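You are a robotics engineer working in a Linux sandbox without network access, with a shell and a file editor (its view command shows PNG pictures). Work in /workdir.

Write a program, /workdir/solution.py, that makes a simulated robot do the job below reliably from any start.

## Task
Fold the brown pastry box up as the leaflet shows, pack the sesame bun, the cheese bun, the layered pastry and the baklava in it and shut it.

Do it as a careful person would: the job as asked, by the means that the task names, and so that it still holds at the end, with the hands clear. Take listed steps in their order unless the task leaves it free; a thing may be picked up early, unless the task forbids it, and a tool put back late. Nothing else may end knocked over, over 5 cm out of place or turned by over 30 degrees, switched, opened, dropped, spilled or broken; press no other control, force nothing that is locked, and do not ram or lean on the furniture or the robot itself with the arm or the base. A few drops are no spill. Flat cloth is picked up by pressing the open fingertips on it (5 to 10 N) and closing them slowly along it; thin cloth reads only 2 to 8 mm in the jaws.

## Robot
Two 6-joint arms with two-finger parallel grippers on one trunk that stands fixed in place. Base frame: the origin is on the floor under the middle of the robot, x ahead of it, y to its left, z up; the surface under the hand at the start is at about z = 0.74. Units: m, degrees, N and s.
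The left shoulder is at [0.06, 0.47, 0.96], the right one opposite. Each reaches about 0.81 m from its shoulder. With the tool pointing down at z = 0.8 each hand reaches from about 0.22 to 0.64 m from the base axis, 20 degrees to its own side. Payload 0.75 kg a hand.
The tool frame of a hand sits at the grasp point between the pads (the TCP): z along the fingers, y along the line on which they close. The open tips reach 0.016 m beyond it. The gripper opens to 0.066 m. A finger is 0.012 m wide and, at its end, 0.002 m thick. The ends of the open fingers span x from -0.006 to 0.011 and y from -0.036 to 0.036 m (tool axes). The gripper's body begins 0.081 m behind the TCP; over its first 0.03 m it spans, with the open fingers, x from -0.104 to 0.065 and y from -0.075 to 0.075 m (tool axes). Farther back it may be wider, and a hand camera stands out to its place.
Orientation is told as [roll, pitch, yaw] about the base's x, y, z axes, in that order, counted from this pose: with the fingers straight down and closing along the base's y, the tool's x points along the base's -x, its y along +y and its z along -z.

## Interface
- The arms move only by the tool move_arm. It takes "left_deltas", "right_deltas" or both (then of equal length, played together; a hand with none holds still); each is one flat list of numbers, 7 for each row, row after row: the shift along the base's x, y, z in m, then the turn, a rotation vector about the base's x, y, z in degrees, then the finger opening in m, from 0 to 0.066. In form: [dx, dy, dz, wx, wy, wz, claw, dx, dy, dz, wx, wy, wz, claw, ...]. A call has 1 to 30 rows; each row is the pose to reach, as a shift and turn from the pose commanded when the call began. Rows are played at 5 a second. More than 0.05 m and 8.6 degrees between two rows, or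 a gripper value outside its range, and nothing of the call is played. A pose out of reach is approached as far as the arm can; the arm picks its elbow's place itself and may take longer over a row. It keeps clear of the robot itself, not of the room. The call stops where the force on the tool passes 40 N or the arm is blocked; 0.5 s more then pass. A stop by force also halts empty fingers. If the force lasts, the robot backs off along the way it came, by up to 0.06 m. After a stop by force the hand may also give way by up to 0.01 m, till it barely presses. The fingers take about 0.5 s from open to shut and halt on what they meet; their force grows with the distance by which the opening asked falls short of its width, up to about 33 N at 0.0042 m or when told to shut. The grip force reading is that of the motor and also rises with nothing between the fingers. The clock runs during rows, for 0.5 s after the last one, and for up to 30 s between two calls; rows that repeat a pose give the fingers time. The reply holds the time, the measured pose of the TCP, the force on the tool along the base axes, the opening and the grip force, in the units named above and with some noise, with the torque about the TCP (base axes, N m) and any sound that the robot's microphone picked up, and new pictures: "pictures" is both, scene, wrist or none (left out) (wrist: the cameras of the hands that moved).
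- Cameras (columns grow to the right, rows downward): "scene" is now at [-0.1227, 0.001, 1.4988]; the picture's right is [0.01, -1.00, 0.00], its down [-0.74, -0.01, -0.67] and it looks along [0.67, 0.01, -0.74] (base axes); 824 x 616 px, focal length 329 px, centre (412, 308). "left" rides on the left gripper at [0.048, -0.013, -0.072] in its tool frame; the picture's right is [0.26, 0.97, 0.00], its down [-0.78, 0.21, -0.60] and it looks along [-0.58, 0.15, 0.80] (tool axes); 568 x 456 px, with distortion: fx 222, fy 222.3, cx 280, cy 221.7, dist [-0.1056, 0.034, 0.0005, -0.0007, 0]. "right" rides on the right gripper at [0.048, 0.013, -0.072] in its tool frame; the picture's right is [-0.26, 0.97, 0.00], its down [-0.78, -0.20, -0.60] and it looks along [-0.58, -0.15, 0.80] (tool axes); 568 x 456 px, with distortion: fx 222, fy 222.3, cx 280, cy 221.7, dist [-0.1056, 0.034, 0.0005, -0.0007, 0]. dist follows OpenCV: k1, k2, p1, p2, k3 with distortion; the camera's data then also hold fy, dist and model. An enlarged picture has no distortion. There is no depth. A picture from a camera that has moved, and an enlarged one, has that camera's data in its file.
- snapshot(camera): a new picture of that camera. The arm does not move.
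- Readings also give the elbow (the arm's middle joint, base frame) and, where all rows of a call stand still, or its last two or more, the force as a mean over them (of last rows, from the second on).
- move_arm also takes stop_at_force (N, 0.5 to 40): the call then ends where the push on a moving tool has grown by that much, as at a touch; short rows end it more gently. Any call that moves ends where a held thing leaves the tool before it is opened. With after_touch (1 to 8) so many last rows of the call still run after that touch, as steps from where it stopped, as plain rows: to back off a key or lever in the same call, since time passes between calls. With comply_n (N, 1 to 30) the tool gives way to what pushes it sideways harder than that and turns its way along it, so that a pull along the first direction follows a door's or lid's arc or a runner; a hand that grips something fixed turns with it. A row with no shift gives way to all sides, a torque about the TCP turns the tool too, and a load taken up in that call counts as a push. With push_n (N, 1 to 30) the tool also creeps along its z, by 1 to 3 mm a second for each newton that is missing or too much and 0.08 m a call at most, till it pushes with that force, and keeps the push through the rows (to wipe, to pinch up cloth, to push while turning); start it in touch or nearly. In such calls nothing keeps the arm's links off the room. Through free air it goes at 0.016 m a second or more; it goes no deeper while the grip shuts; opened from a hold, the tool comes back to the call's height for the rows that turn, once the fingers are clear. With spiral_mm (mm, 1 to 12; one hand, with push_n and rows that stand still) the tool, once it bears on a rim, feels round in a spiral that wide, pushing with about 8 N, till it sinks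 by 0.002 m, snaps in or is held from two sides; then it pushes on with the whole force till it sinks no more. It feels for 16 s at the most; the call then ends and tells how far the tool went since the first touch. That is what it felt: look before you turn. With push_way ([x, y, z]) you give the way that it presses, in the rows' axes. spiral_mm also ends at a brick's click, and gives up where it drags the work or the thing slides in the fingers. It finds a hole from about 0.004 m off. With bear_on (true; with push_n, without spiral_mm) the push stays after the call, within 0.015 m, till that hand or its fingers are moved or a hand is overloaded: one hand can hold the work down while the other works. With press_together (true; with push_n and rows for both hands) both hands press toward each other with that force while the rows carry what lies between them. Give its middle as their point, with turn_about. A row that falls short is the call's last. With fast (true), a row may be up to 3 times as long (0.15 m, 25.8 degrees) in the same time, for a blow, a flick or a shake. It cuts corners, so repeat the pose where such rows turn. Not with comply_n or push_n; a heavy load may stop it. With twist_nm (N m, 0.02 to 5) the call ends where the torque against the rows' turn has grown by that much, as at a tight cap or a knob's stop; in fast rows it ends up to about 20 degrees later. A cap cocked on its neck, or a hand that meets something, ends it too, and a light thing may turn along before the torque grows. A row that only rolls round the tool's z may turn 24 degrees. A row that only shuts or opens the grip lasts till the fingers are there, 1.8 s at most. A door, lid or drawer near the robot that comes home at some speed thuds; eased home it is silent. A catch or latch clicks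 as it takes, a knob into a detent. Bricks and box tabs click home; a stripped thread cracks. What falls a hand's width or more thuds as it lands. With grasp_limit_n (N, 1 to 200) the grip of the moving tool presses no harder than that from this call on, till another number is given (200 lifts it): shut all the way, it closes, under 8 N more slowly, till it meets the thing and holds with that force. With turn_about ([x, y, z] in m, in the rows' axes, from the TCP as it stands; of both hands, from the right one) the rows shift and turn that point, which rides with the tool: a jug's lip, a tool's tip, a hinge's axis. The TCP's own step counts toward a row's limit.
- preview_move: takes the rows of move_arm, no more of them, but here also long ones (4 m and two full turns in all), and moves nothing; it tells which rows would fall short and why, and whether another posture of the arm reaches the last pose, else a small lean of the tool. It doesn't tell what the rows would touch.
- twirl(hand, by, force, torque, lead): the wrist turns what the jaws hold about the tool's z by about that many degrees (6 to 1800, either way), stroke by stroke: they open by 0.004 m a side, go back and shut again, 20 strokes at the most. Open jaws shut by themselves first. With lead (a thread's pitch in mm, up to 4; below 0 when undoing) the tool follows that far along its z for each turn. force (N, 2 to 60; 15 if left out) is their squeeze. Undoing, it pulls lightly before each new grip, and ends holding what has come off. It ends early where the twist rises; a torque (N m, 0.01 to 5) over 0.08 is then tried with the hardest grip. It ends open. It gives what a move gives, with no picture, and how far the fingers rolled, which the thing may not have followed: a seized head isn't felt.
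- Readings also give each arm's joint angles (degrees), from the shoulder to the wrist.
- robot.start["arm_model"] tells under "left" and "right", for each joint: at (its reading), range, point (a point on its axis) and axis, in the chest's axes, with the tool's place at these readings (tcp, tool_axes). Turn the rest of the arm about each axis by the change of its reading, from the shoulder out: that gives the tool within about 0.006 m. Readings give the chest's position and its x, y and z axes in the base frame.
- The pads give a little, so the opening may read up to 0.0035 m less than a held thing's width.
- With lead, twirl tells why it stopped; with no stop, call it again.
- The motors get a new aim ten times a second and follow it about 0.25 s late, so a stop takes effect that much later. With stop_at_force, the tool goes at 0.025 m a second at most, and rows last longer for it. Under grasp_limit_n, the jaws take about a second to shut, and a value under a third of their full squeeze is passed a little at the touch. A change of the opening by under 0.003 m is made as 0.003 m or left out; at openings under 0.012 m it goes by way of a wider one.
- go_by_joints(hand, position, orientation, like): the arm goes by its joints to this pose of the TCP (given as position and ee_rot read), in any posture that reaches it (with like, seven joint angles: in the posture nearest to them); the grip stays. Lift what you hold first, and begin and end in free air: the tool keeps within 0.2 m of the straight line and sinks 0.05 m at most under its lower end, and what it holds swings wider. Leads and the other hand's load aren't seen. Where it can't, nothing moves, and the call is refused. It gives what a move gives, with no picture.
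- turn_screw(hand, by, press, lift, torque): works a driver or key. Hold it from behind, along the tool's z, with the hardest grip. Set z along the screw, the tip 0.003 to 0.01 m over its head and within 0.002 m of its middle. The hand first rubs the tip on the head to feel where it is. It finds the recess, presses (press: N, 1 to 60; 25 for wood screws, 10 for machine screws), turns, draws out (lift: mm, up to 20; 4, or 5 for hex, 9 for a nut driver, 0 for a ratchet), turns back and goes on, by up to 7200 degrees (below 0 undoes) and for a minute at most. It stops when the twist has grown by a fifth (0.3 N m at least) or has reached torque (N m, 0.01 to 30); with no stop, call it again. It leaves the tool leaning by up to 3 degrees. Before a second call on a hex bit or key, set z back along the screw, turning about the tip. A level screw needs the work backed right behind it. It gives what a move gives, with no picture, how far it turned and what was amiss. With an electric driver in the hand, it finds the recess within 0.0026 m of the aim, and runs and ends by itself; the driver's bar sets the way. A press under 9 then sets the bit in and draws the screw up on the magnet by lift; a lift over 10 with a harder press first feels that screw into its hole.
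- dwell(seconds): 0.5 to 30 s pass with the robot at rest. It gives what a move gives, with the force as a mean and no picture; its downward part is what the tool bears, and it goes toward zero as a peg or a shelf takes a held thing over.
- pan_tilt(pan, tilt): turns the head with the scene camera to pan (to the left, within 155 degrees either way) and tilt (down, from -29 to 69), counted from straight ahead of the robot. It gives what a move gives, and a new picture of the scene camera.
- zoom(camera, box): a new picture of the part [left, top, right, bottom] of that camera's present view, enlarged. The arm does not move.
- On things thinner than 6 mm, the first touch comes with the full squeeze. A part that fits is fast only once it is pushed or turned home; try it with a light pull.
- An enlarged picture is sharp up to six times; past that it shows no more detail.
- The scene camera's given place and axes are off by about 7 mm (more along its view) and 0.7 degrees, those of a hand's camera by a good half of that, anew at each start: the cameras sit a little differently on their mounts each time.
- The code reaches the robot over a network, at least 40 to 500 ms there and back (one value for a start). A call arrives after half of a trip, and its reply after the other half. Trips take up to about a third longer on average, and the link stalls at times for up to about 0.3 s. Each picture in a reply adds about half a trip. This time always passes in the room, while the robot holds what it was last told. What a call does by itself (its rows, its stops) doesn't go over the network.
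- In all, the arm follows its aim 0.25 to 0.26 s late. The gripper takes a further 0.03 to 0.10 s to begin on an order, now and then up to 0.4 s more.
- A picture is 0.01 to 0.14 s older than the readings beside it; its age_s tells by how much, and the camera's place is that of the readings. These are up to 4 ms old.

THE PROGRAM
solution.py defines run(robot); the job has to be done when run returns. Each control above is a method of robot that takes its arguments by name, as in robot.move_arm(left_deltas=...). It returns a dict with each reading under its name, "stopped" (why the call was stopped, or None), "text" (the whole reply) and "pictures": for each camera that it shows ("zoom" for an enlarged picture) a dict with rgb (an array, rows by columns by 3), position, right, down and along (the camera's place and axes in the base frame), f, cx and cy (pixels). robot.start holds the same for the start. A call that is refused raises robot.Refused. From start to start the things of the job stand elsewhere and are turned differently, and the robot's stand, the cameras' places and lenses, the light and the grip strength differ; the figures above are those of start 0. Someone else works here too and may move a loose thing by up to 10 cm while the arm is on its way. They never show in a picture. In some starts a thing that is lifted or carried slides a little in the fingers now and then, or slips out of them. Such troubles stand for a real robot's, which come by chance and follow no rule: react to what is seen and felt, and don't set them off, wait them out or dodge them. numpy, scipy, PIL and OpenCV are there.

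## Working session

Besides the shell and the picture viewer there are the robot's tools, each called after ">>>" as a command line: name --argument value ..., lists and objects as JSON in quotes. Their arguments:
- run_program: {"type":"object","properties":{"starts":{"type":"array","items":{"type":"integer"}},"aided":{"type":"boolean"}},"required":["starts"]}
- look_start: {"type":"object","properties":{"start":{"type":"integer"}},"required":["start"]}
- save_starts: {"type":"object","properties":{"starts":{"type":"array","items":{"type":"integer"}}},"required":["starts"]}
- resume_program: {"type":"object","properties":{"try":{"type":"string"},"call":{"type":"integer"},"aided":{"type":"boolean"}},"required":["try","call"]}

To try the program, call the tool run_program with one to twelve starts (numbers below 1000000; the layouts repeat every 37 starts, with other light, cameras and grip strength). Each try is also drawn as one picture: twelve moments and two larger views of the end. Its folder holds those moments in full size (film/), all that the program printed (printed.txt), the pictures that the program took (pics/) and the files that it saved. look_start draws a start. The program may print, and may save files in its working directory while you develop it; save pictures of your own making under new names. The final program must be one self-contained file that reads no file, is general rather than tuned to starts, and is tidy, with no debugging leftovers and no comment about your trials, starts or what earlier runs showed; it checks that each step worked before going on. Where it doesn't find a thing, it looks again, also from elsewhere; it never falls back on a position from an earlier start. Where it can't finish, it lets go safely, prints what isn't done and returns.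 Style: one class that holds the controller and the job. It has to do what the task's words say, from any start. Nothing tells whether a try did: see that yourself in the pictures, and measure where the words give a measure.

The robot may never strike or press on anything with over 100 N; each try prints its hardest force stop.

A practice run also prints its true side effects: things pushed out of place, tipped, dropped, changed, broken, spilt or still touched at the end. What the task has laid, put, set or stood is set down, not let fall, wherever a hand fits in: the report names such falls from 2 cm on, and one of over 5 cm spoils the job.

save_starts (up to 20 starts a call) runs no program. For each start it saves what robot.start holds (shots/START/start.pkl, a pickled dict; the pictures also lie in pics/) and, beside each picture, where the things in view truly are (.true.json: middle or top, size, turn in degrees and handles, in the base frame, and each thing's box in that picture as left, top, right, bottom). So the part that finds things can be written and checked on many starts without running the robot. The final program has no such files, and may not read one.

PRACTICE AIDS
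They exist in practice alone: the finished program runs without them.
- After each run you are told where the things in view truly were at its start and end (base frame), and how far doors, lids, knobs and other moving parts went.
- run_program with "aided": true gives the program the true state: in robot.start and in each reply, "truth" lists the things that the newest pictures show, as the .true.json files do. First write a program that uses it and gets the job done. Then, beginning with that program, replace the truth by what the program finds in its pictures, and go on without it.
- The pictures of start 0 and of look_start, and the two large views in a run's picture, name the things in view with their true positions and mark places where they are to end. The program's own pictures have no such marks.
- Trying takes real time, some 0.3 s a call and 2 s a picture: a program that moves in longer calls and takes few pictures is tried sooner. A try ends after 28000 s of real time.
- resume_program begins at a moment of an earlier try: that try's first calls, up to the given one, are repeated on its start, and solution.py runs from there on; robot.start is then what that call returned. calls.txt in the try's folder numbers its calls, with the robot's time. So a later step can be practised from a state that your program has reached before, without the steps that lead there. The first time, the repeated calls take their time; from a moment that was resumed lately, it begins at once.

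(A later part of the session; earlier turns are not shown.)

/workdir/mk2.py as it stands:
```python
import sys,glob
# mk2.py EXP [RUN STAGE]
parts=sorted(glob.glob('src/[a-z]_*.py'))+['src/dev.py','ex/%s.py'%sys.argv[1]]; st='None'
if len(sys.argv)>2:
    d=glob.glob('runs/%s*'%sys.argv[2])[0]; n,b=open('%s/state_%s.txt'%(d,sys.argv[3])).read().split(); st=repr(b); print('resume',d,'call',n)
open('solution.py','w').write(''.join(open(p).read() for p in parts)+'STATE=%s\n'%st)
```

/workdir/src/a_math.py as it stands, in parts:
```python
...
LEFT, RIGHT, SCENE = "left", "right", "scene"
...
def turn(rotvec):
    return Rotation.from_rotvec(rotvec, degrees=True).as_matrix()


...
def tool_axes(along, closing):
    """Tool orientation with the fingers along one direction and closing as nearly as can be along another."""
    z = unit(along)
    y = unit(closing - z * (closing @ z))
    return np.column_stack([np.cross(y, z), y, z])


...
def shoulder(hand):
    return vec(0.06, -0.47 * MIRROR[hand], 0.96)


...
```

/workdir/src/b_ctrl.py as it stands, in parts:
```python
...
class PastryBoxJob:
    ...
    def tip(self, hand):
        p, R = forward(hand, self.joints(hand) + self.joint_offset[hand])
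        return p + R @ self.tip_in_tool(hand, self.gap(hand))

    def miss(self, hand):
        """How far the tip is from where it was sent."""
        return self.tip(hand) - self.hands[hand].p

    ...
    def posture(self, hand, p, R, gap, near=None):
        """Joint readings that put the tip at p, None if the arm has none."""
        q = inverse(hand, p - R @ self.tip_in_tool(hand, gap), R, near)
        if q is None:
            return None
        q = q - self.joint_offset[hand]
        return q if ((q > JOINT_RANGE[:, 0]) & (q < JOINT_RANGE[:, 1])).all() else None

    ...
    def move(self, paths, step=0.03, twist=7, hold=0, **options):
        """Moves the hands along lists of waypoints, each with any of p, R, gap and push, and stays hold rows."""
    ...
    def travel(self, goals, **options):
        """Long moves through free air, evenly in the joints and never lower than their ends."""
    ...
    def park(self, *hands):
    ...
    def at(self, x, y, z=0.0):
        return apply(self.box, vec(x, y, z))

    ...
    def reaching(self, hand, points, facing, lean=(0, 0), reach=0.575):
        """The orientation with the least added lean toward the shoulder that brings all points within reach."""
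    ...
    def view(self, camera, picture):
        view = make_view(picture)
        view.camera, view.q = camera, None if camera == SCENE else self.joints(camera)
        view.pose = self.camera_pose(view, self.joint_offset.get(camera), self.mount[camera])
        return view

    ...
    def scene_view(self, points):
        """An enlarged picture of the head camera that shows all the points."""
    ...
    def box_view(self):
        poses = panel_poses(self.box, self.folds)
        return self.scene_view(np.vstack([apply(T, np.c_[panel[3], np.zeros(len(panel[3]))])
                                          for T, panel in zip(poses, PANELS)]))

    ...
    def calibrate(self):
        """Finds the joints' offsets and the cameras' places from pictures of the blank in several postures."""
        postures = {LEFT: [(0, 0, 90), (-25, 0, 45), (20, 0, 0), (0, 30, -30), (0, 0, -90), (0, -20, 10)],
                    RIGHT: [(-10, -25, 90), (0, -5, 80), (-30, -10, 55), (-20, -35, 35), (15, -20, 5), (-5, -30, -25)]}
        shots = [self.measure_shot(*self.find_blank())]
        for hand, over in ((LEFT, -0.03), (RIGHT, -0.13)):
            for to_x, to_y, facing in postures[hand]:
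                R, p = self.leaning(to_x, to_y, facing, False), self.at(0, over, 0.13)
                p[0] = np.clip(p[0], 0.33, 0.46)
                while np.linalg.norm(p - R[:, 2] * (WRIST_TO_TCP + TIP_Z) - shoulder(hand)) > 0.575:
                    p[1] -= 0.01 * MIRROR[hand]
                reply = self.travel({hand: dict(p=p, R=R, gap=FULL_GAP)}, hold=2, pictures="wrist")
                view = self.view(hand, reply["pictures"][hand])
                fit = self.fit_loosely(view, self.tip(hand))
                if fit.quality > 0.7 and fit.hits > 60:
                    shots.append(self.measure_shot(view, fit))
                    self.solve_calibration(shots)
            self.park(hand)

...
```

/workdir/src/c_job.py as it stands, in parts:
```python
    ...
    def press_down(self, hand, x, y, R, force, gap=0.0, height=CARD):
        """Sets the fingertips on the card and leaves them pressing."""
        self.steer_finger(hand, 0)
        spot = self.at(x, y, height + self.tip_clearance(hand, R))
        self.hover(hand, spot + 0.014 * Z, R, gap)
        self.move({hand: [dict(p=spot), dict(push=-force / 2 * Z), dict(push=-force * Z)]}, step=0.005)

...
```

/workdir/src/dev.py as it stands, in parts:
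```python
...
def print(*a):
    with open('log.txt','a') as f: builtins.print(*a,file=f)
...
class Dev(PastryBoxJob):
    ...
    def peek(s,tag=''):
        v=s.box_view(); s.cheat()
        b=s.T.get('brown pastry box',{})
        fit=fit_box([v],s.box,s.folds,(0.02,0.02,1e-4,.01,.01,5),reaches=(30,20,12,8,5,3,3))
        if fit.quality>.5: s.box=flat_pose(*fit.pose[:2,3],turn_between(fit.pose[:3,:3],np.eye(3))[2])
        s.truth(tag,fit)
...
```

View /workdir/m.png

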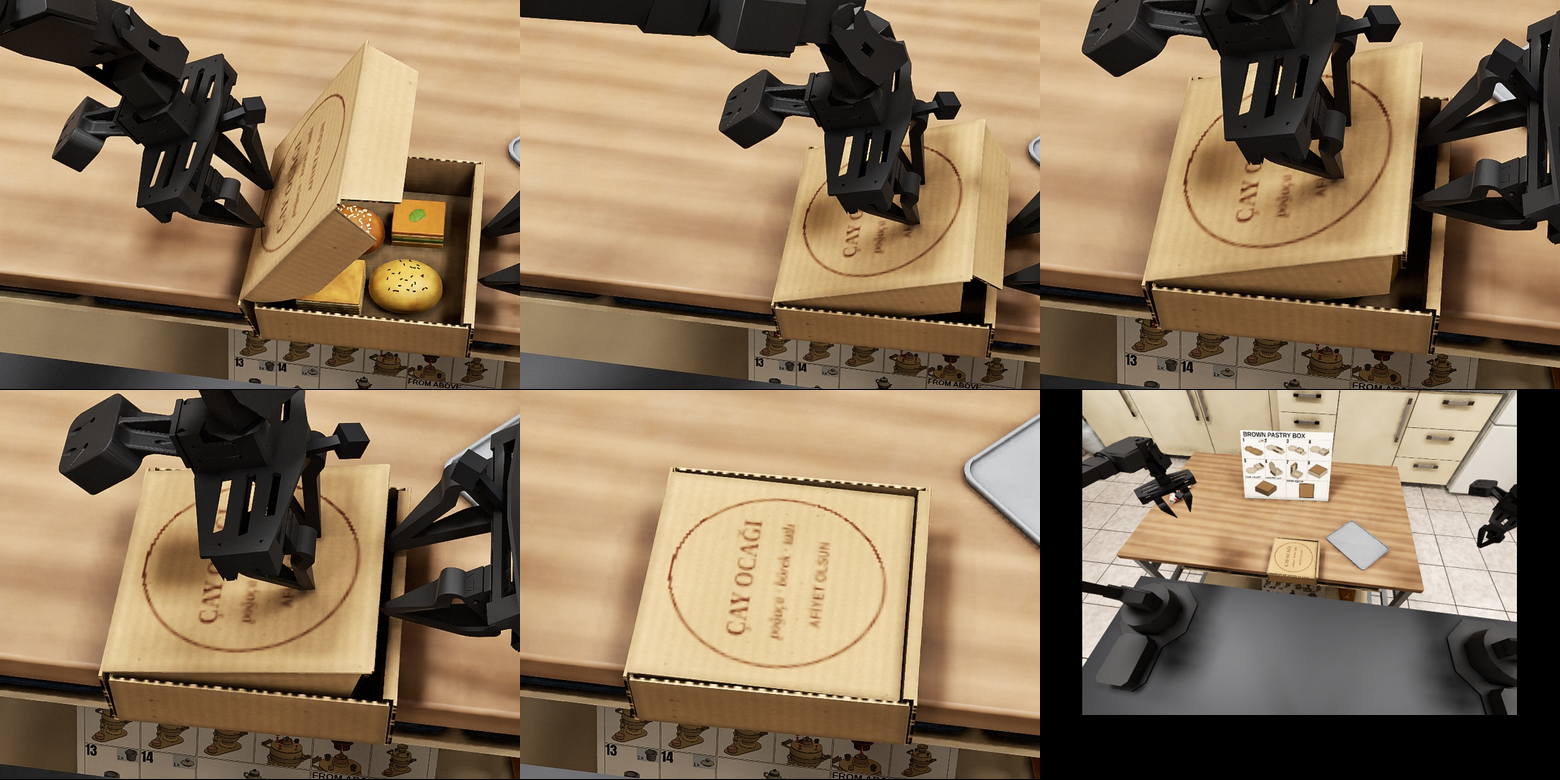

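```bash
cd /workdir; python3 - <<'E'
import cv2,numpy as np
ims=[]
for s in range(20):
    im=cv2.imread(f'shots/{s}/pics/000_scene.png')[60:380,150:700]; im=cv2.resize(im,(440,256),interpolation=cv2.INTER_AREA); cv2.putText(im,str(s),(5,20),0,.7,(0,0,255),2); ims.append(im)
cv2.imwrite('m.png',np.vstack([np.hstack(ims[i:i+4]) for i in range(0,20,4)]))
E
```

```text
(no output)
```

View /workdir/m.png

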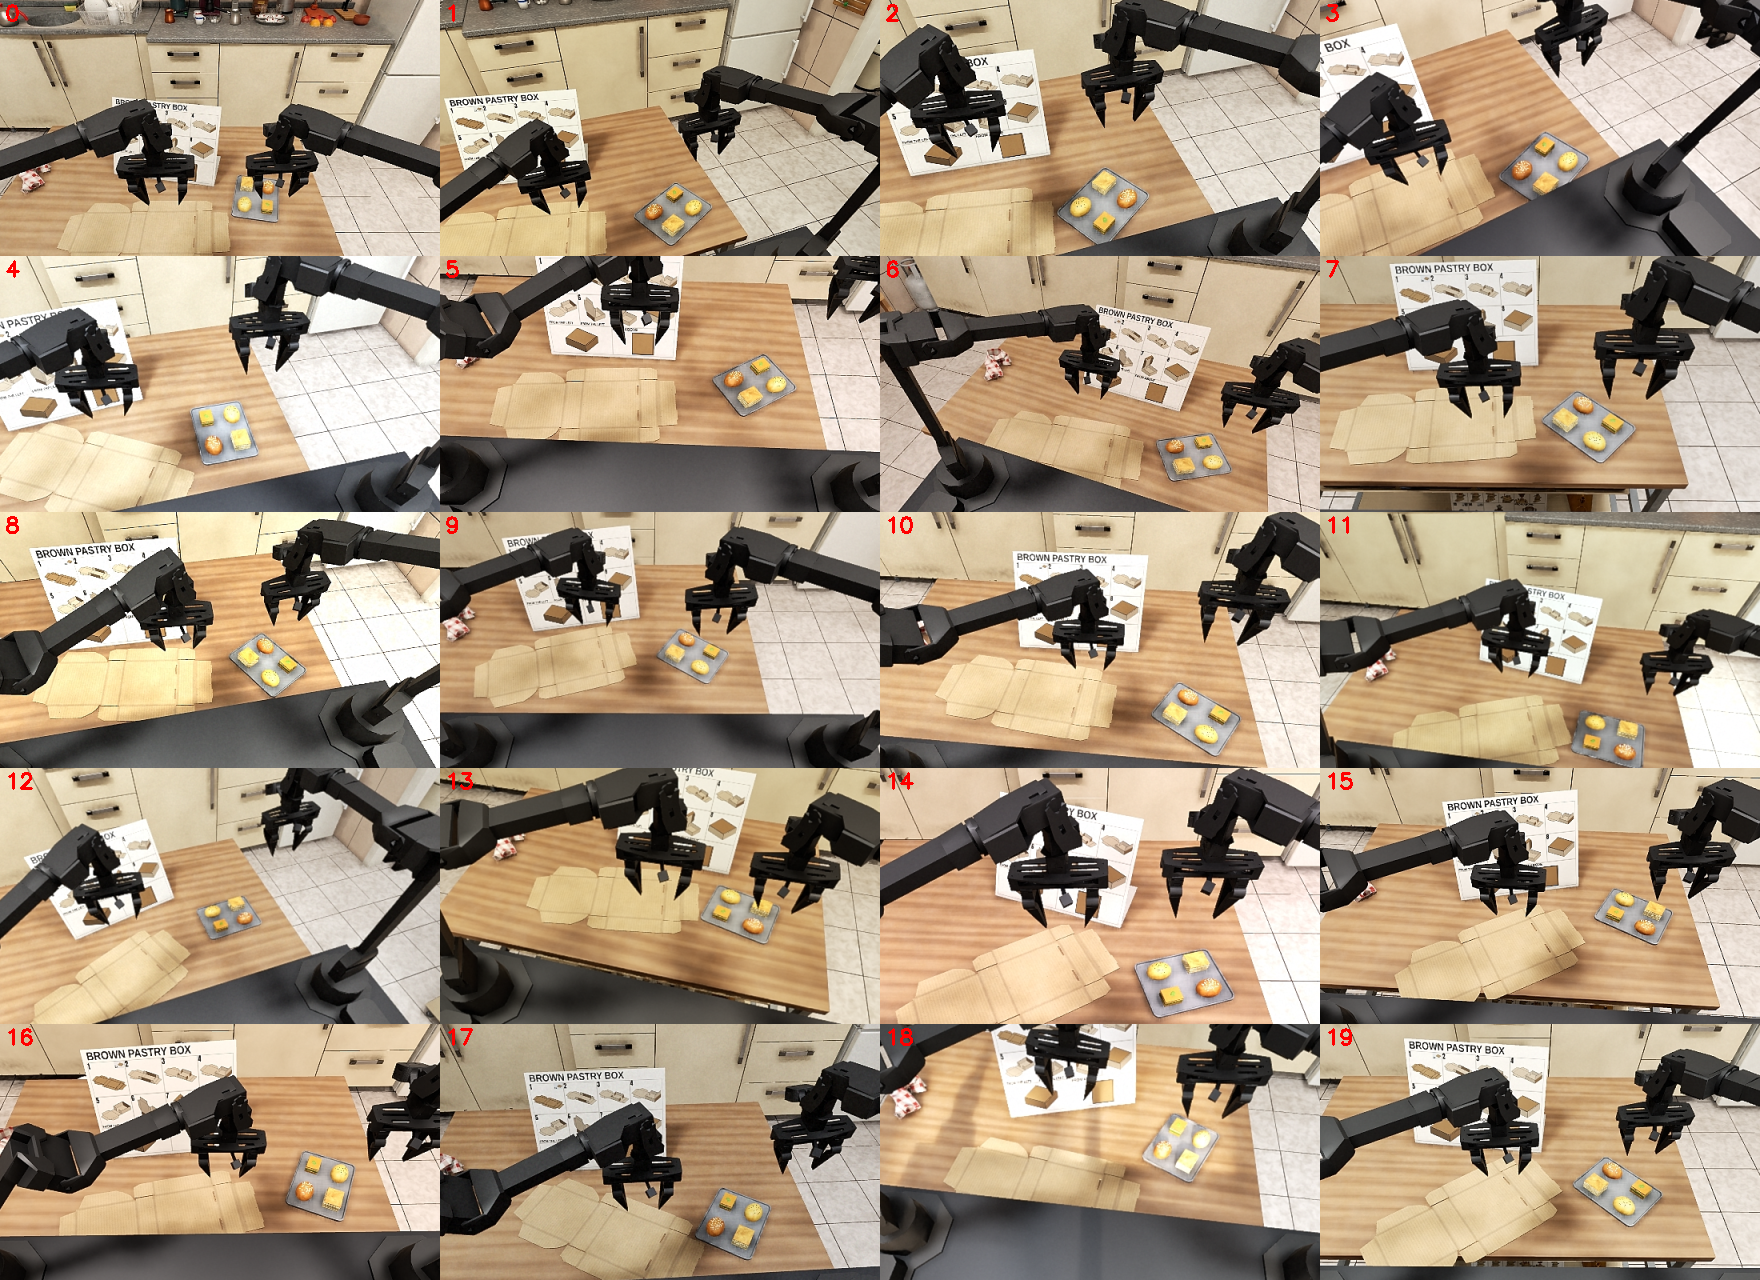

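```bash
cd /workdir; python3 - <<'E'
s=open('src/b_ctrl.py').read()
s=s.replace("p[0] = np.clip(p[0], 0.33, 0.46)","p[0] = np.clip(p[0], 0.33, 0.40)")
open('src/b_ctrl.py','w').write(s)
E
cat > ex/e1.py <<'E'
def experiment(b):
    b.quiet=True; t0=time.process_time()
    b.park(LEFT,RIGHT); b.calibrate(); print('cpu',time.process_time()-t0)
    out={'T':dict(b.T),'box':b.box,'views':[]}
    def keep(v,tag): out['views'].append(dict(tag=tag,pose=v.pose,focal=v.focal,centre=v.centre,lens=v.lens,png=cv2.imencode('.png',v.rgb)[1],tip=b.tip(RIGHT)))
    keep(b.view(SCENE,b.head),'head'); keep(b.box_view(),'box')
    N=('sesame bun','cheese bun','layered pastry','baklava'); c=np.mean([b.T[n]['centre'] for n in N],0)
    keep(b.scene_view(c+np.array([[x,y,0] for x in(-.17,.17) for y in (-.17,.17)])),'pan')
    for n in N[::3]+N[1:2]:
        t=b.T[n]; c=np.array(t['centre']); long=turn((t['yaw']+90)*Z)@X; long*=np.sign(long@(shoulder(RIGHT)-c))
        for lean,sg in ((l,s) for l in (10,20,30,40) for s in (1,-1)):
            R=tool_axes(-(Z+long*np.tan(np.radians(lean))),sg*np.cross(Z,long)); q=b.posture(RIGHT,c+.075*Z,R,.066)
            if q is not None and abs(q[5])<2.9 and q[2]>.6 and c[0]-R[0,2]*.13-R[0,0]*.1<.62: break
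        else: continue
        r=b.travel({RIGHT:dict(p=c+.075*Z,R=R,gap=.066)},hold=2,pictures='wrist'); keep(b.view(RIGHT,r['pictures'][RIGHT]),n)
    pickle.dump(out,open('data.pkl','wb'))
    b.park(RIGHT)
    for h,pts in ((LEFT,((0,.25),(0,-.05))),(RIGHT,((0,-.15),))):
        for x,y in pts:
            R=b.reaching(h,[b.at(x,y)],45 if h==LEFT else 20); b.press_down(h,x,y,R,6); b.move({h:{}},hold=2); print('touch',h,y,'%.1f'%(b.miss(h)[2]*1e3),b.reading[h+'_ft_force'])
        b.park(h)
    b.peek('end')
E
python3 mk2.py e1
```

```text
(no output)
```

>>> run_program --starts '[1,3,4,6,12,13,14,16,17,18]' --aided true

```text
start 1: the program ran to its end; ended at 112 s after 41 calls; force stops 0; side effects: none; picture: runs/070_start1/film.png
truly, at the start (base frame, m): brown pastry box middle [0.452, 0.129, 0.741], turned -12.0 degrees; sesame bun middle [0.425, -0.237, 0.759], turned -153.0 degrees; brown pastry box inside top [0.452, 0.131, 0.743], turned -12.0 degrees; cheese bun middle [0.399, -0.367, 0.759], turned -153.0 degrees; layered pastry middle [0.352, -0.274, 0.757], turned -153.0 degrees; baklava middle [0.472, -0.33, 0.756], turned -153.0 degrees; brown pastry box left front ear middle [0.317, 0.038, 0.741], turned to -0.0 degrees (shut 90.0, open 0.0); brown pastry box front wall middle [0.427, 0.013, 0.741], turned to -0.0 degrees (shut 90.0, open 0.0); brown pastry box wall top middle [0.421, -0.016, 0.741], turned to -0.0 degrees (shut 90.0, open 0.0); brown pastry box inner wall middle [0.415, -0.045, 0.741], turned to -0.0 degrees (shut 90.0, open 0.0); brown pastry box left side middle [0.341, 0.153, 0.741], turned to 0.0 degrees (shut 90.0, open 0.0); pastry pan middle [0.412, -0.302, 0.744], turned -153.0 degrees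; brown pastry box right front ear middle [0.538, -0.01, 0.741], turned to -0.0 degrees (shut 90.0, open 0.0); brown pastry box right side middle [0.562, 0.105, 0.741], turned to 0.0 degrees (shut 90.0, open 0.0); brown pastry box left back ear middle [0.366, 0.268, 0.741], turned to 0.0 degrees (shut 90.0, open 0.0); brown pastry box back wall middle [0.477, 0.245, 0.741], turned to -0.0 degrees (shut 90.0, open 0.0)
truly, at the end (base frame, m): brown pastry box middle [0.455, 0.128, 0.742], turned -12.0 degrees; sesame bun middle [0.425, -0.237, 0.759], turned -153.0 degrees; brown pastry box inside top [0.455, 0.129, 0.743], turned -12.0 degrees; cheese bun middle [0.399, -0.367, 0.759], turned -153.0 degrees; layered pastry middle [0.352, -0.274, 0.757], turned -153.0 degrees; baklava middle [0.472, -0.33, 0.756], turned -153.0 degrees; brown pastry box left lid wing middle [0.403, 0.379, 0.742], turned to 0.0 degrees (shut 90.0, open 0.0); pastry pan middle [0.412, -0.302, 0.744], turned -153.0 degrees; brown pastry box left back ear middle [0.369, 0.266, 0.742], turned to 0.0 degrees (shut 90.0, open 0.0); brown pastry box lid middle [0.503, 0.354, 0.741], turned to 0.0 degrees (shut 90.0, open 0.0); brown pastry box lid flap middle [0.526, 0.46, 0.742], turned to 0.0 degrees (shut 90.0, open 0.0); brown pastry box back wall middle [0.48, 0.243, 0.742], turned to 0.0 degrees (shut 90.0, open 0.0); brown pastry box right lid wing middle [0.604, 0.336, 0.742], turned to 0.0 degrees (shut 90.0, open 0.0); brown pastry box left side middle [0.344, 0.151, 0.742], turned to 0.0 degrees (shut 90.0, open 0.0); brown pastry box right back ear middle [0.59, 0.219, 0.742], turned to 0.0 degrees (shut 90.0, open 0.0)
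truly, parts that move: brown pastry box left front ear turns from 90 (shut) to 0 (open) degrees: -0 at the start, -0 to -0 on the way, 0 at the end; brown pastry box front wall turns from 90 (shut) to 0 (open) degrees: -0 at the start, -0 to -0 on the way, -0 at the end; brown pastry box wall top turns from 90 (shut) to 0 (open) degrees: -0 at the start, -0 to 0.1 on the way, 0.1 at the end; brown pastry box inner wall turns from 90 (shut) to 0 (open) degrees: -0 at the start, -0 to -0 on the way, 0 at the end; brown pastry box left side turns from 90 (shut) to 0 (open) degrees: 0 at the start, 0 to 0 on the way, 0 at the end; brown pastry box right front ear turns from 90 (shut) to 0 (open) degrees: -0 at the start, -0 to -0 on the way, 0 at the end; brown pastry box right side turns from 90 (shut) to 0 (open) degrees: 0 at the start, 0 to 0 on the way, 0 at the end; brown pastry box left back ear turns from 90 (shut) to 0 (open) degrees: 0 at the start, 0 to 0 on the way, 0 at the end

start 3: the program ran to its end; ended at 117 s after 41 calls; force stops 0; side effects: none; picture: runs/070_start3/film.png
truly, at the start (base frame, m): brown pastry box middle [0.373, 0.034, 0.741], turned -3.0 degrees; sesame bun middle [0.315, -0.263, 0.759], turned -158.0 degrees; brown pastry box inside top [0.373, 0.036, 0.743], turned -3.0 degrees; cheese bun middle [0.279, -0.391, 0.759], turned -158.0 degrees; layered pastry middle [0.239, -0.294, 0.757], turned -158.0 degrees; baklava middle [0.355, -0.36, 0.756], turned -158.0 degrees; brown pastry box left side middle [0.26, 0.04, 0.741], turned to 0.0 degrees (shut 90.0, open 0.0); brown pastry box left front ear middle [0.254, -0.077, 0.741], turned to -0.0 degrees (shut 90.0, open 0.0); brown pastry box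 front wall middle [0.367, -0.084, 0.741], turned to -0.0 degrees (shut 90.0, open 0.0); brown pastry box wall top middle [0.365, -0.114, 0.741], turned to -0.0 degrees (shut 90.0, open 0.0); brown pastry box inner wall middle [0.364, -0.143, 0.741], turned to -0.0 degrees (shut 90.0, open 0.0); brown pastry box left back ear middle [0.266, 0.158, 0.741], turned to 0.0 degrees (shut 90.0, open 0.0); brown pastry box back wall middle [0.379, 0.152, 0.741], turned to -0.0 degrees (shut 90.0, open 0.0); brown pastry box right front ear middle [0.48, -0.089, 0.741], turned to -0.0 degrees (shut 90.0, open 0.0); brown pastry box right side middle [0.486, 0.028, 0.741], turned to 0.0 degrees (shut 90.0, open 0.0); pastry pan middle [0.297, -0.327, 0.744], turned -158.0 degrees
truly, at the end (base frame, m): brown pastry box middle [0.372, 0.04, 0.742], turned -3.0 degrees; sesame bun middle [0.315, -0.263, 0.759], turned -158.0 degrees; brown pastry box inside top [0.372, 0.042, 0.743], turned -3.0 degrees; cheese bun middle [0.279, -0.391, 0.759], turned -158.0 degrees; layered pastry middle [0.239, -0.294, 0.757], turned -158.0 degrees; baklava middle [0.355, -0.36, 0.756], turned -158.0 degrees; brown pastry box lid flap middle [0.389, 0.379, 0.742], turned to 0.0 degrees (shut 90.0, open 0.0); pastry pan middle [0.297, -0.327, 0.744], turned -158.0 degrees; brown pastry box left lid wing middle [0.281, 0.28, 0.742], turned to 0.0 degrees (shut 90.0, open 0.0); brown pastry box lid middle [0.384, 0.271, 0.741], turned to 0.0 degrees (shut 90.0, open 0.0); brown pastry box right lid wing middle [0.486, 0.269, 0.742], turned to 0.0 degrees (shut 90.0, open 0.0); red napkin middle [0.579, 0.625, 0.761], its own corners [[0.563, 0.624, 0.751], [0.668, 0.63, 0.741], [0.531,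 0.562, 0.752], [0.474, 0.611, 0.741]], 18% lying open; brown pastry box back wall middle [0.378, 0.158, 0.741], turned to 0.0 degrees (shut 90.0, open 0.0); brown pastry box left back ear middle [0.265, 0.163, 0.742], turned to 0.0 degrees (shut 90.0, open 0.0); brown pastry box inner wall middle [0.362, -0.137, 0.742], turned to 0.1 degrees (shut 90.0, open 0.0); brown pastry box right back ear middle [0.491, 0.152, 0.742], turned to 0.0 degrees (shut 90.0, open 0.0)
truly, parts that move: brown pastry box left side turns from 90 (shut) to 0 (open) degrees: 0 at the start, 0 to 0 on the way, 0 at the end; brown pastry box left front ear turns from 90 (shut) to 0 (open) degrees: -0 at the start, -0 to -0 on the way, 0 at the end; brown pastry box front wall turns from 90 (shut) to 0 (open) degrees: -0 at the start, -0 to -0 on the way, -0 at the end; brown pastry box wall top turns from 90 (shut) to 0 (open) degrees: -0 at the start, -0 to -0 on the way, -0 at the end; brown pastry box inner wall turns from 90 (shut) to 0 (open) degrees: -0 at the start, -0 to 0.1 on the way, 0.1 at the end; brown pastry box left back ear turns from 90 (shut) to 0 (open) degrees: 0 at the start, 0 to 0 on the way, 0 at the end; brown pastry box back wall turns from 90 (shut) to 0 (open) degrees: -0 at the start, -0 to -0 on the way, 0 at the end; brown pastry box right front ear turns from 90 (shut) to 0 (open) degrees: -0 at the start, -0 to -0 on the way, 0 at the end

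start 4: the program ran to its end; ended at 7 s after 3 calls; force stops 0; side effects: none; picture: runs/070_start4/film.png
truly, at the start (base frame, m): brown pastry box middle [0.313, 0.151, 0.741], turned -29.0 degrees; sesame bun middle [0.359, -0.138, 0.759], turned -91.0 degrees; brown pastry box inside top [0.314, 0.152, 0.743], turned -29.0 degrees; cheese bun middle [0.463, -0.221, 0.759], turned -91.0 degrees; layered pastry middle [0.359, -0.22, 0.757], turned -91.0 degrees; baklava middle [0.463, -0.139, 0.756], turned -91.0 degrees; brown pastry box right side middle [0.412, 0.096, 0.741], turned to 0.0 degrees (shut 90.0, open 0.0); brown pastry box front wall middle [0.256, 0.047, 0.741], turned to -0.0 degrees (shut 90.0, open 0.0); brown pastry box right front ear middle [0.355, -0.007, 0.741], turned to -0.0 degrees (shut 90.0, open 0.0); brown pastry box wall top middle [0.242, 0.021, 0.741], turned to -0.0 degrees (shut 90.0, open 0.0); brown pastry box back wall middle [0.371, 0.254, 0.741], turned to -0.0 degrees (shut 90.0, open 0.0); brown pastry box right back ear middle [0.469, 0.199, 0.741], turned to 0.0 degrees (shut 90.0, open 0.0); brown pastry box inner wall middle [0.227, -0.005, 0.741], turned to 0.0 degrees (shut 90.0, open 0.0); brown pastry box left side middle [0.214, 0.205, 0.741], turned to -0.0 degrees (shut 90.0, open 0.0); pastry pan middle [0.411, -0.179, 0.744], turned -91.0 degrees; brown pastry box left back ear middle [0.271, 0.308, 0.741], turned to 0.0 degrees (shut 90.0, open 0.0)
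truly, at the end (base frame, m): brown pastry box middle [0.313, 0.151, 0.741], turned -29.0 degrees; sesame bun middle [0.359, -0.138, 0.759], turned -91.0 degrees; brown pastry box inside top [0.314, 0.152, 0.743], turned -29.0 degrees; cheese bun middle [0.463, -0.221, 0.759], turned -91.0 degrees; layered pastry middle [0.359, -0.22, 0.757], turned -91.0 degrees; baklava middle [0.463, -0.139, 0.756], turned -91.0 degrees; brown pastry box left lid wing middle [0.337, 0.406, 0.741], turned to 0.0 degrees (shut 90.0, open 0.0); brown pastry box lid middle [0.425, 0.353, 0.741], turned to 0.0 degrees (shut 90.0, open 0.0); brown pastry box lid flap middle [0.478, 0.448, 0.741], turned to 0.0 degrees (shut 90.0, open 0.0); brown pastry box left back ear middle [0.271, 0.308, 0.741], turned to 0.0 degrees (shut 90.0, open 0.0); brown pastry box back wall middle [0.371, 0.254, 0.741], turned to -0.0 degrees (shut 90.0, open 0.0); brown pastry box right lid wing middle [0.517, 0.306, 0.741], turned to 0.0 degrees (shut 90.0, open 0.0); pastry pan middle [0.411, -0.179, 0.744], turned -91.0 degrees; brown pastry box left side middle [0.214, 0.205, 0.741], turned to -0.0 degrees (shut 90.0, open 0.0); brown pastry box right back ear middle [0.469, 0.199, 0.741], turned to 0.0 degrees (shut 90.0, open 0.0); pastry box leaflet middle [0.674, 0.267, 0.873], turned -84.0 degrees
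truly, parts that move: brown pastry box right side turns from 90 (shut) to 0 (open) degrees: 0 at the start, 0 to 0 on the way, 0 at the end; brown pastry box front wall turns from 90 (shut) to 0 (open) degrees: -0 at the start, -0 to -0 on the way, -0 at the end; brown pastry box right front ear turns from 90 (shut) to 0 (open) degrees: -0 at the start, -0 to -0 on the way, -0 at the end; brown pastry box wall top turns from 90 (shut) to 0 (open) degrees: -0 at the start, -0 to -0 on the way, -0 at the end; brown pastry box back wall turns from 90 (shut) to 0 (open) degrees: -0 at the start, -0 to -0 on the way, -0 at the end; brown pastry box right back ear turns from 90 (shut) to 0 (open) degrees: 0 at the start, 0 to 0 on the way, 0 at the end; brown pastry box inner wall turns from 90 (shut) to 0 (open) degrees: 0 at the start, 0 to 0 on the way, 0 at the end; brown pastry box left side turns from 90 (shut) to 0 (open) degrees: -0 at the start, -0 to -0 on the way, -0 at the end

start 6: the program ran to its end; ended at 115 s after 41 calls; force stops 0; side effects: none; picture: runs/070_start6/film.png
truly, at the start (base frame, m): brown pastry box middle [0.328, 0.223, 0.741], turned 7.0 degrees; sesame bun middle [0.439, -0.078, 0.759], turned -151.0 degrees; brown pastry box inside top [0.327, 0.225, 0.743], turned 7.0 degrees; cheese bun middle [0.418, -0.208, 0.759], turned -151.0 degrees; layered pastry middle [0.368, -0.118, 0.757], turned -151.0 degrees; baklava middle [0.49, -0.169, 0.756], turned -151.0 degrees; pastry pan middle [0.429, -0.143, 0.744], turned -151.0 degrees; brown pastry box right side middle [0.44, 0.237, 0.741], turned to -0.0 degrees (shut 90.0, open 0.0); brown pastry box front wall middle [0.342, 0.106, 0.741], turned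 to -0.0 degrees (shut 90.0, open 0.0); brown pastry box right front ear middle [0.454, 0.12, 0.741], turned to -0.0 degrees (shut 90.0, open 0.0); brown pastry box wall top middle [0.346, 0.076, 0.741], turned to -0.0 degrees (shut 90.0, open 0.0); brown pastry box back wall middle [0.313, 0.341, 0.741], turned to -0.0 degrees (shut 90.0, open 0.0); brown pastry box left side middle [0.215, 0.209, 0.741], turned to -0.0 degrees (shut 90.0, open 0.0); brown pastry box right back ear middle [0.425, 0.354, 0.741], turned to 0.0 degrees (shut 90.0, open 0.0); brown pastry box inner wall middle [0.349, 0.047, 0.741], turned to -0.0 degrees (shut 90.0, open 0.0); brown pastry box left front ear middle [0.23, 0.093, 0.741], turned to -0.0 degrees (shut 90.0, open 0.0)
truly, at the end (base frame, m): brown pastry box middle [0.332, 0.218, 0.742], turned 7.0 degrees; sesame bun middle [0.439, -0.078, 0.759], turned -151.0 degrees; brown pastry box inside top [0.332, 0.219, 0.743], turned 7.0 degrees; cheese bun middle [0.418, -0.208, 0.759], turned -151.0 degrees; layered pastry middle [0.368, -0.118, 0.757], turned -151.0 degrees; baklava middle [0.49, -0.169, 0.756], turned -151.0 degrees; brown pastry box lid middle [0.303, 0.447, 0.741], turned to 0.0 degrees (shut 90.0, open 0.0); brown pastry box right lid wing middle [0.405, 0.463, 0.742], turned to 0.0 degrees (shut 90.0, open 0.0); brown pastry box back wall middle [0.317, 0.335, 0.741], turned to 0.0 degrees (shut 90.0, open 0.0); brown pastry box lid flap middle [0.29, 0.555, 0.742], turned to 0.0 degrees (shut 90.0, open 0.0); brown pastry box left lid wing middle [0.201, 0.438, 0.742], turned to 0.0 degrees (shut 90.0, open 0.0); brown pastry box right back ear middle [0.43, 0.348, 0.742], turned to 0.0 degrees (shut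 90.0, open 0.0); brown pastry box left back ear middle [0.205, 0.32, 0.742], turned to 0.0 degrees (shut 90.0, open 0.0); brown pastry box right side middle [0.445, 0.232, 0.742], turned to 0.0 degrees (shut 90.0, open 0.0); brown pastry box left side middle [0.22, 0.204, 0.742], turned to 0.0 degrees (shut 90.0, open 0.0); pastry pan middle [0.429, -0.143, 0.744], turned -151.0 degrees
truly, parts that move: brown pastry box right side turns from 90 (shut) to 0 (open) degrees: -0 at the start, -0 to -0 on the way, 0 at the end; brown pastry box front wall turns from 90 (shut) to 0 (open) degrees: -0 at the start, -0 to -0 on the way, -0 at the end; brown pastry box right front ear turns from 90 (shut) to 0 (open) degrees: -0 at the start, -0 to -0 on the way, 0 at the end; brown pastry box wall top turns from 90 (shut) to 0 (open) degrees: -0 at the start, -0 to -0 on the way, 0 at the end; brown pastry box back wall turns from 90 (shut) to 0 (open) degrees: -0 at the start, -0 to 0.1 on the way, 0 at the end; brown pastry box left side turns from 90 (shut) to 0 (open) degrees: -0 at the start, -0 to -0 on the way, 0 at the end; brown pastry box right back ear turns from 90 (shut) to 0 (open) degrees: 0 at the start, 0 to 0 on the way, 0 at the end; brown pastry box inner wall turns from 90 (shut) to 0 (open) degrees: -0 at the start, -0 to -0 on the way, 0 at the end

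start 12: the program ran to its end; ended at 80 s after 26 calls; force stops 0; side effects: none; picture: runs/070_start12/film.png
truly, at the start (base frame, m): brown pastry box middle [0.358, 0.095, 0.741], turned 25.0 degrees; sesame bun middle [0.454, -0.371, 0.759], turned 3.0 degrees; brown pastry box inside top [0.357, 0.097, 0.743], turned 25.0 degrees; cheese bun middle [0.532, -0.264, 0.759], turned 3.0 degrees; layered pastry middle [0.536, -0.368, 0.757], turned 3.0 degrees; baklava middle [0.45, -0.267, 0.756], turned 3.0 degrees; brown pastry box front wall middle [0.408, -0.012, 0.741], turned to -0.0 degrees (shut 90.0, open 0.0); brown pastry box left side middle [0.255, 0.047, 0.741], turned to 0.0 degrees (shut 90.0, open 0.0); brown pastry box wall top middle [0.421, -0.039, 0.741], turned to -0.0 degrees (shut 90.0, open 0.0); brown pastry box left front ear middle [0.305, -0.059, 0.741], turned to -0.0 degrees (shut 90.0, open 0.0); brown pastry box inner wall middle [0.433, -0.066, 0.741], turned to -0.0 degrees (shut 90.0, open 0.0); brown pastry box right side middle [0.46, 0.143, 0.741], turned to -0.0 degrees (shut 90.0, open 0.0); brown pastry box back wall middle [0.308, 0.203, 0.741], turned to -0.0 degrees (shut 90.0, open 0.0); brown pastry box right front ear middle [0.51, 0.037, 0.741], turned to -0.0 degrees (shut 90.0, open 0.0); brown pastry box left back ear middle [0.206, 0.154, 0.741], turned to 0.0 degrees (shut 90.0, open 0.0); brown pastry box right back ear middle [0.411, 0.25, 0.741], turned to 0.0 degrees (shut 90.0, open 0.0)
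truly, at the end (base frame, m): brown pastry box middle [0.358, 0.095, 0.741], turned 25.0 degrees; sesame bun middle [0.454, -0.371, 0.759], turned 3.0 degrees; brown pastry box inside top [0.357, 0.097, 0.743], turned 25.0 degrees; cheese bun middle [0.532, -0.264, 0.759], turned 3.0 degrees; layered pastry middle [0.536, -0.368, 0.757], turned 3.0 degrees; baklava middle [0.45, -0.267, 0.756], turned 3.0 degrees; brown pastry box lid middle [0.26, 0.305, 0.741], turned to -0.0 degrees (shut 90.0, open 0.0); brown pastry box lid flap middle [0.214, 0.403, 0.741], turned to 0.0 degrees (shut 90.0, open 0.0); brown pastry box right lid wing middle [0.352, 0.352, 0.741], turned to 0.0 degrees (shut 90.0, open 0.0); brown pastry box back wall middle [0.308, 0.203, 0.741], turned to -0.0 degrees (shut 90.0, open 0.0); brown pastry box left back ear middle [0.206, 0.154, 0.741], turned to 0.0 degrees (shut 90.0, open 0.0); brown pastry box right back ear middle [0.411, 0.25, 0.741], turned to 0.0 degrees (shut 90.0, open 0.0); brown pastry box left side middle [0.255, 0.047, 0.741], turned to 0.0 degrees (shut 90.0, open 0.0); brown pastry box right side middle [0.46, 0.143, 0.741], turned to -0.0 degrees (shut 90.0, open 0.0); pastry pan middle [0.493, -0.318, 0.744], turned 3.0 degrees; brown pastry box front wall middle [0.408, -0.012, 0.741], turned to -0.0 degrees (shut 90.0, open 0.0)
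truly, parts that move: brown pastry box front wall turns from 90 (shut) to 0 (open) degrees: -0 at the start, -0 to -0 on the way, -0 at the end; brown pastry box left side turns from 90 (shut) to 0 (open) degrees: 0 at the start, 0 to 0 on the way, 0 at the end; brown pastry box wall top turns from 90 (shut) to 0 (open) degrees: -0 at the start, -0 to -0 on the way, -0 at the end; brown pastry box left front ear turns from 90 (shut) to 0 (open) degrees: -0 at the start, -0 to -0 on the way, -0 at the end; brown pastry box inner wall turns from 90 (shut) to 0 (open) degrees: -0 at the start, -0 to -0 on the way, -0 at the end; brown pastry box right side turns from 90 (shut) to 0 (open) degrees: -0 at the start, -0 to -0 on the way, -0 at the end; brown pastry box back wall turns from 90 (shut) to 0 (open) degrees: -0 at the start, -0 to -0 on the way, -0 at the end; brown pastry box right front ear turns from 90 (shut) to 0 (open) degrees: -0 at the start, -0 to -0 on the way, -0 at the end

start 13: the program ran to its end; ended at 122 s after 41 calls; force stops 0; side effects: none; picture: runs/070_start13/film.png
truly, at the start (base frame, m): brown pastry box middle [0.521, 0.216, 0.741], turned 9.0 degrees; sesame bun middle [0.482, -0.166, 0.759], turned -14.0 degrees; brown pastry box inside top [0.521, 0.218, 0.743], turned 9.0 degrees; cheese bun middle [0.587, -0.085, 0.759], turned -14.0 degrees; layered pastry middle [0.561, -0.186, 0.757], turned -14.0 degrees; baklava middle [0.507, -0.065, 0.756], turned -14.0 degrees; pastry pan middle [0.534, -0.125, 0.744], turned -14.0 degrees; brown pastry box left front ear middle [0.428, 0.082, 0.741], turned to -0.0 degrees (shut 90.0, open 0.0); brown pastry box left side middle [0.409, 0.199,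 0.741], turned to 0.0 degrees (shut 90.0, open 0.0); brown pastry box inner wall middle [0.549, 0.041, 0.741], turned to -0.0 degrees (shut 90.0, open 0.0); brown pastry box left back ear middle [0.391, 0.315, 0.741], turned to 0.0 degrees (shut 90.0, open 0.0); brown pastry box wall top middle [0.544, 0.07, 0.741], turned to -0.0 degrees (shut 90.0, open 0.0); brown pastry box front wall middle [0.539, 0.099, 0.741], turned to -0.0 degrees (shut 90.0, open 0.0)
truly, at the end (base frame, m): brown pastry box middle [0.523, 0.215, 0.742], turned 9.0 degrees; sesame bun middle [0.482, -0.166, 0.759], turned -14.0 degrees; brown pastry box inside top [0.523, 0.217, 0.743], turned 9.0 degrees; cheese bun middle [0.587, -0.085, 0.759], turned -14.0 degrees; layered pastry middle [0.561, -0.186, 0.757], turned -14.0 degrees; baklava middle [0.507, -0.065, 0.756], turned -14.0 degrees; brown pastry box left lid wing middle [0.385, 0.431, 0.742], turned to 0.0 degrees (shut 90.0, open 0.0); brown pastry box left back ear middle [0.393, 0.314, 0.742], turned to 0.0 degrees (shut 90.0, open 0.0); brown pastry box lid middle [0.487, 0.444, 0.741], turned to 0.0 degrees (shut 90.0, open 0.0); brown pastry box lid flap middle [0.47, 0.551, 0.742], turned to 0.0 degrees (shut 90.0, open 0.0); brown pastry box back wall middle [0.505, 0.332, 0.741], turned to 0.0 degrees (shut 90.0, open 0.0); brown pastry box left side middle [0.411, 0.197, 0.742], turned to 0.0 degrees (shut 90.0, open 0.0); brown pastry box right lid wing middle [0.588, 0.463, 0.742], turned to 0.0 degrees (shut 90.0, open 0.0); brown pastry box right back ear middle [0.616, 0.349, 0.742], turned to 0.0 degrees (shut 90.0, open 0.0)
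truly, parts that move: brown pastry box left front ear turns from 90 (shut) to 0 (open) degrees: -0 at the start, -0 to -0 on the way, 0 at the end; brown pastry box left side turns from 90 (shut) to 0 (open) degrees: 0 at the start, 0 to 0 on the way, 0 at the end; brown pastry box inner wall turns from 90 (shut) to 0 (open) degrees: -0 at the start, -0 to -0 on the way, 0 at the end; brown pastry box left back ear turns from 90 (shut) to 0 (open) degrees: 0 at the start, 0 to 0 on the way, 0 at the end; brown pastry box wall top turns from 90 (shut) to 0 (open) degrees: -0 at the start, -0 to -0 on the way, 0 at the end; brown pastry box front wall turns from 90 (shut) to 0 (open) degrees: -0 at the start, -0 to -0 on the way, -0 at the end; brown pastry box left lid wing turns from 90 (shut) to 0 (open) degrees: 0 at the start, 0 to 0 on the way, 0 at the end; brown pastry box lid turns from 90 (shut) to 0 (open) degrees: 0 at the start, 0 to 0 on the way, 0 at the end

start 14: the program ran to its end; ended at 116 s after 41 calls; force stops 0; side effects: none; picture: runs/070_start14/film.png
truly, at the start (base frame, m): brown pastry box middle [0.384, 0.146, 0.741], turned 28.0 degrees; sesame bun middle [0.34, -0.296, 0.759], turned 15.0 degrees; brown pastry box inside top [0.383, 0.148, 0.743], turned 28.0 degrees; cheese bun middle [0.392, -0.174, 0.759], turned 15.0 degrees; layered pastry middle [0.419, -0.274, 0.757], turned 15.0 degrees; baklava middle [0.313, -0.196, 0.756], turned 15.0 degrees; brown pastry box left side middle [0.284, 0.093, 0.741], turned to 0.0 degrees (shut 90.0, open 0.0); pastry pan middle [0.366, -0.235, 0.744], turned 15.0 degrees; brown pastry box left front ear middle [0.34, -0.011, 0.741], turned to -0.0 degrees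 (shut 90.0, open 0.0); brown pastry box left back ear middle [0.229, 0.196, 0.741], turned to 0.0 degrees (shut 90.0, open 0.0); brown pastry box front wall middle [0.44, 0.042, 0.741], turned to -0.0 degrees (shut 90.0, open 0.0); brown pastry box wall top middle [0.454, 0.016, 0.741], turned to -0.0 degrees (shut 90.0, open 0.0); brown pastry box inner wall middle [0.468, -0.01, 0.741], turned to -0.0 degrees (shut 90.0, open 0.0); brown pastry box back wall middle [0.328, 0.25, 0.741], turned to -0.0 degrees (shut 90.0, open 0.0); brown pastry box right side middle [0.484, 0.2, 0.741], turned to -0.0 degrees (shut 90.0, open 0.0); brown pastry box right front ear middle [0.539, 0.096, 0.741], turned to -0.0 degrees (shut 90.0, open 0.0)
truly, at the end (base frame, m): brown pastry box middle [0.384, 0.147, 0.742], turned 28.0 degrees; sesame bun middle [0.34, -0.296, 0.759], turned 15.0 degrees; brown pastry box inside top [0.383, 0.148, 0.743], turned 28.0 degrees; cheese bun middle [0.392, -0.174, 0.759], turned 15.0 degrees; layered pastry middle [0.419, -0.274, 0.757], turned 15.0 degrees; baklava middle [0.313, -0.196, 0.756], turned 15.0 degrees; brown pastry box right lid wing middle [0.363, 0.402, 0.742], turned to 0.1 degrees (shut 90.0, open 0.0); brown pastry box lid flap middle [0.223, 0.446, 0.742], turned to 0.1 degrees (shut 90.0, open 0.0); brown pastry box lid middle [0.275, 0.35, 0.741], turned to 0.0 degrees (shut 90.0, open 0.0); brown pastry box right back ear middle [0.428, 0.304, 0.742], turned to 0.0 degrees (shut 90.0, open 0.0); brown pastry box back wall middle [0.328, 0.251, 0.741], turned to 0.0 degrees (shut 90.0, open 0.0); pastry pan middle [0.366, -0.235, 0.744], turned 15.0 degrees; brown pastry box left lid wing middle [0.182, 0.305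, 0.742], turned to 0.1 degrees (shut 90.0, open 0.0); brown pastry box left back ear middle [0.229, 0.197, 0.742], turned to 0.0 degrees (shut 90.0, open 0.0); brown pastry box right side middle [0.484, 0.2, 0.742], turned to 0.0 degrees (shut 90.0, open 0.0); brown pastry box left side middle [0.284, 0.093, 0.742], turned to 0.0 degrees (shut 90.0, open 0.0)
truly, parts that move: brown pastry box left side turns from 90 (shut) to 0 (open) degrees: 0 at the start, 0 to 0 on the way, 0 at the end; brown pastry box left front ear turns from 90 (shut) to 0 (open) degrees: -0 at the start, -0 to -0 on the way, 0 at the end; brown pastry box left back ear turns from 90 (shut) to 0 (open) degrees: 0 at the start, 0 to 0 on the way, 0 at the end; brown pastry box front wall turns from 90 (shut) to 0 (open) degrees: -0 at the start, -0 to -0 on the way, -0 at the end; brown pastry box wall top turns from 90 (shut) to 0 (open) degrees: -0 at the start, -0 to -0 on the way, -0 at the end; brown pastry box inner wall turns from 90 (shut) to 0 (open) degrees: -0 at the start, -0 to 0.1 on the way, 0.1 at the end; brown pastry box back wall turns from 90 (shut) to 0 (open) degrees: -0 at the start, -0 to 0.1 on the way, 0 at the end; brown pastry box right side turns from 90 (shut) to 0 (open) degrees: -0 at the start, -0 to -0 on the way, 0 at the end

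start 16: the program ran to its end; ended at 77 s after 26 calls; force stops 0; side effects: none; picture: runs/070_start16/film.png
truly, at the start (base frame, m): brown pastry box middle [0.282, 0.054, 0.741], turned 11.0 degrees; sesame bun middle [0.353, -0.289, 0.759], turned -114.0 degrees; brown pastry box inside top [0.282, 0.055, 0.743], turned 11.0 degrees; cheese bun middle [0.415, -0.405, 0.759], turned -114.0 degrees; layered pastry middle [0.32, -0.364, 0.757], turned -114.0 degrees; baklava middle [0.448, -0.33, 0.756], turned -114.0 degrees; brown pastry box front wall middle [0.304, -0.063, 0.741], turned to -0.0 degrees (shut 90.0, open 0.0); brown pastry box wall top middle [0.309, -0.092, 0.741], turned to -0.0 degrees (shut 90.0, open 0.0); brown pastry box inner wall middle [0.315, -0.121, 0.741], turned to -0.0 degrees (shut 90.0, open 0.0); brown pastry box left front ear middle [0.192, -0.083, 0.741], turned to -0.0 degrees (shut 90.0, open 0.0); brown pastry box right front ear middle [0.415, -0.041, 0.741], turned to -0.0 degrees (shut 90.0, open 0.0); brown pastry box left side middle [0.171, 0.033, 0.741], turned to 0.0 degrees (shut 90.0, open 0.0); brown pastry box right side middle [0.393, 0.074, 0.741], turned to 0.0 degrees (shut 90.0, open 0.0); brown pastry box back wall middle [0.26, 0.17, 0.741], turned to -0.0 degrees (shut 90.0, open 0.0); pastry pan middle [0.384, -0.347, 0.744], turned -114.0 degrees; brown pastry box left back ear middle [0.149, 0.148, 0.741], turned to 0.0 degrees (shut 90.0, open 0.0)
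truly, at the end (base frame, m): brown pastry box middle [0.282, 0.054, 0.741], turned 11.0 degrees; sesame bun middle [0.353, -0.289, 0.759], turned -114.0 degrees; brown pastry box inside top [0.282, 0.055, 0.743], turned 11.0 degrees; cheese bun middle [0.415, -0.405, 0.759], turned -114.0 degrees; layered pastry middle [0.32, -0.364, 0.757], turned -114.0 degrees; baklava middle [0.448, -0.33, 0.756], turned -114.0 degrees; brown pastry box lid middle [0.239, 0.281, 0.741], turned to 0.0 degrees (shut 90.0, open 0.0); brown pastry box lid flap middle [0.219, 0.387, 0.741], turned to 0.0 degrees (shut 90.0, open 0.0); brown pastry box left lid wing middle [0.138, 0.265, 0.741], turned to 0.0 degrees (shut 90.0, open 0.0); brown pastry box right lid wing middle [0.34, 0.303, 0.741], turned to 0.0 degrees (shut 90.0, open 0.0); brown pastry box back wall middle [0.26, 0.17, 0.741], turned to -0.0 degrees (shut 90.0, open 0.0); brown pastry box right back ear middle [0.371, 0.19, 0.741], turned to 0.0 degrees (shut 90.0, open 0.0); brown pastry box left side middle [0.171, 0.033, 0.741], turned to 0.0 degrees (shut 90.0, open 0.0); brown pastry box right side middle [0.393, 0.074, 0.741], turned to 0.0 degrees (shut 90.0, open 0.0); pastry pan middle [0.384, -0.347, 0.744], turned -114.0 degrees; brown pastry box front wall middle [0.304, -0.063, 0.741], turned to -0.0 degrees (shut 90.0, open 0.0)
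truly, parts that move: brown pastry box front wall turns from 90 (shut) to 0 (open) degrees: -0 at the start, -0 to -0 on the way, -0 at the end; brown pastry box wall top turns from 90 (shut) to 0 (open) degrees: -0 at the start, -0 to -0 on the way, -0 at the end; brown pastry box inner wall turns from 90 (shut) to 0 (open) degrees: -0 at the start, -0 to -0 on the way, -0 at the end; brown pastry box left front ear turns from 90 (shut) to 0 (open) degrees: -0 at the start, -0 to -0 on the way, -0 at the end; brown pastry box right front ear turns from 90 (shut) to 0 (open) degrees: -0 at the start, -0 to -0 on the way, -0 at the end; brown pastry box left side turns from 90 (shut) to 0 (open) degrees: 0 at the start, 0 to 0 on the way, 0 at the end; brown pastry box right side turns from 90 (shut) to 0 (open) degrees: 0 at the start, 0 to 0 on the way, 0 at the end; brown pastry box back wall turns from 90 (shut) to 0 (open) degrees: -0 at the start, -0 to -0 on the way, -0 at the end

start 17: the program ran to its end; ended at 121 s after 41 calls; force stops 0; side effects: none; picture: runs/070_start17/film.png
truly, at the start (base frame, m): brown pastry box middle [0.344, 0.017, 0.741], turned -29.0 degrees; sesame bun middle [0.369, -0.236, 0.759], turned -122.0 degrees; brown pastry box inside top [0.345, 0.019, 0.743], turned -29.0 degrees; cheese bun middle [0.414, -0.361, 0.759], turned -122.0 degrees; layered pastry middle [0.325, -0.306, 0.757], turned -122.0 degrees; baklava middle [0.457, -0.291, 0.756], turned -122.0 degrees; brown pastry box front wall middle [0.286, -0.086, 0.741], turned to -0.0 degrees (shut 90.0, open 0.0); brown pastry box wall top middle [0.272, -0.112, 0.741], turned to -0.0 degrees (shut 90.0, open 0.0); brown pastry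 box left front ear middle [0.188, -0.03, 0.741], turned to -0.0 degrees (shut 90.0, open 0.0); brown pastry box left side middle [0.245, 0.072, 0.741], turned to -0.0 degrees (shut 90.0, open 0.0); brown pastry box inner wall middle [0.258, -0.138, 0.741], turned to 0.0 degrees (shut 90.0, open 0.0); brown pastry box right front ear middle [0.385, -0.14, 0.741], turned to -0.0 degrees (shut 90.0, open 0.0); brown pastry box right side middle [0.443, -0.038, 0.741], turned to -0.0 degrees (shut 90.0, open 0.0); pastry pan middle [0.391, -0.299, 0.744], turned -122.0 degrees; brown pastry box back wall middle [0.402, 0.121, 0.741], turned to -0.0 degrees (shut 90.0, open 0.0); brown pastry box left back ear middle [0.302, 0.175, 0.741], turned to 0.0 degrees (shut 90.0, open 0.0)
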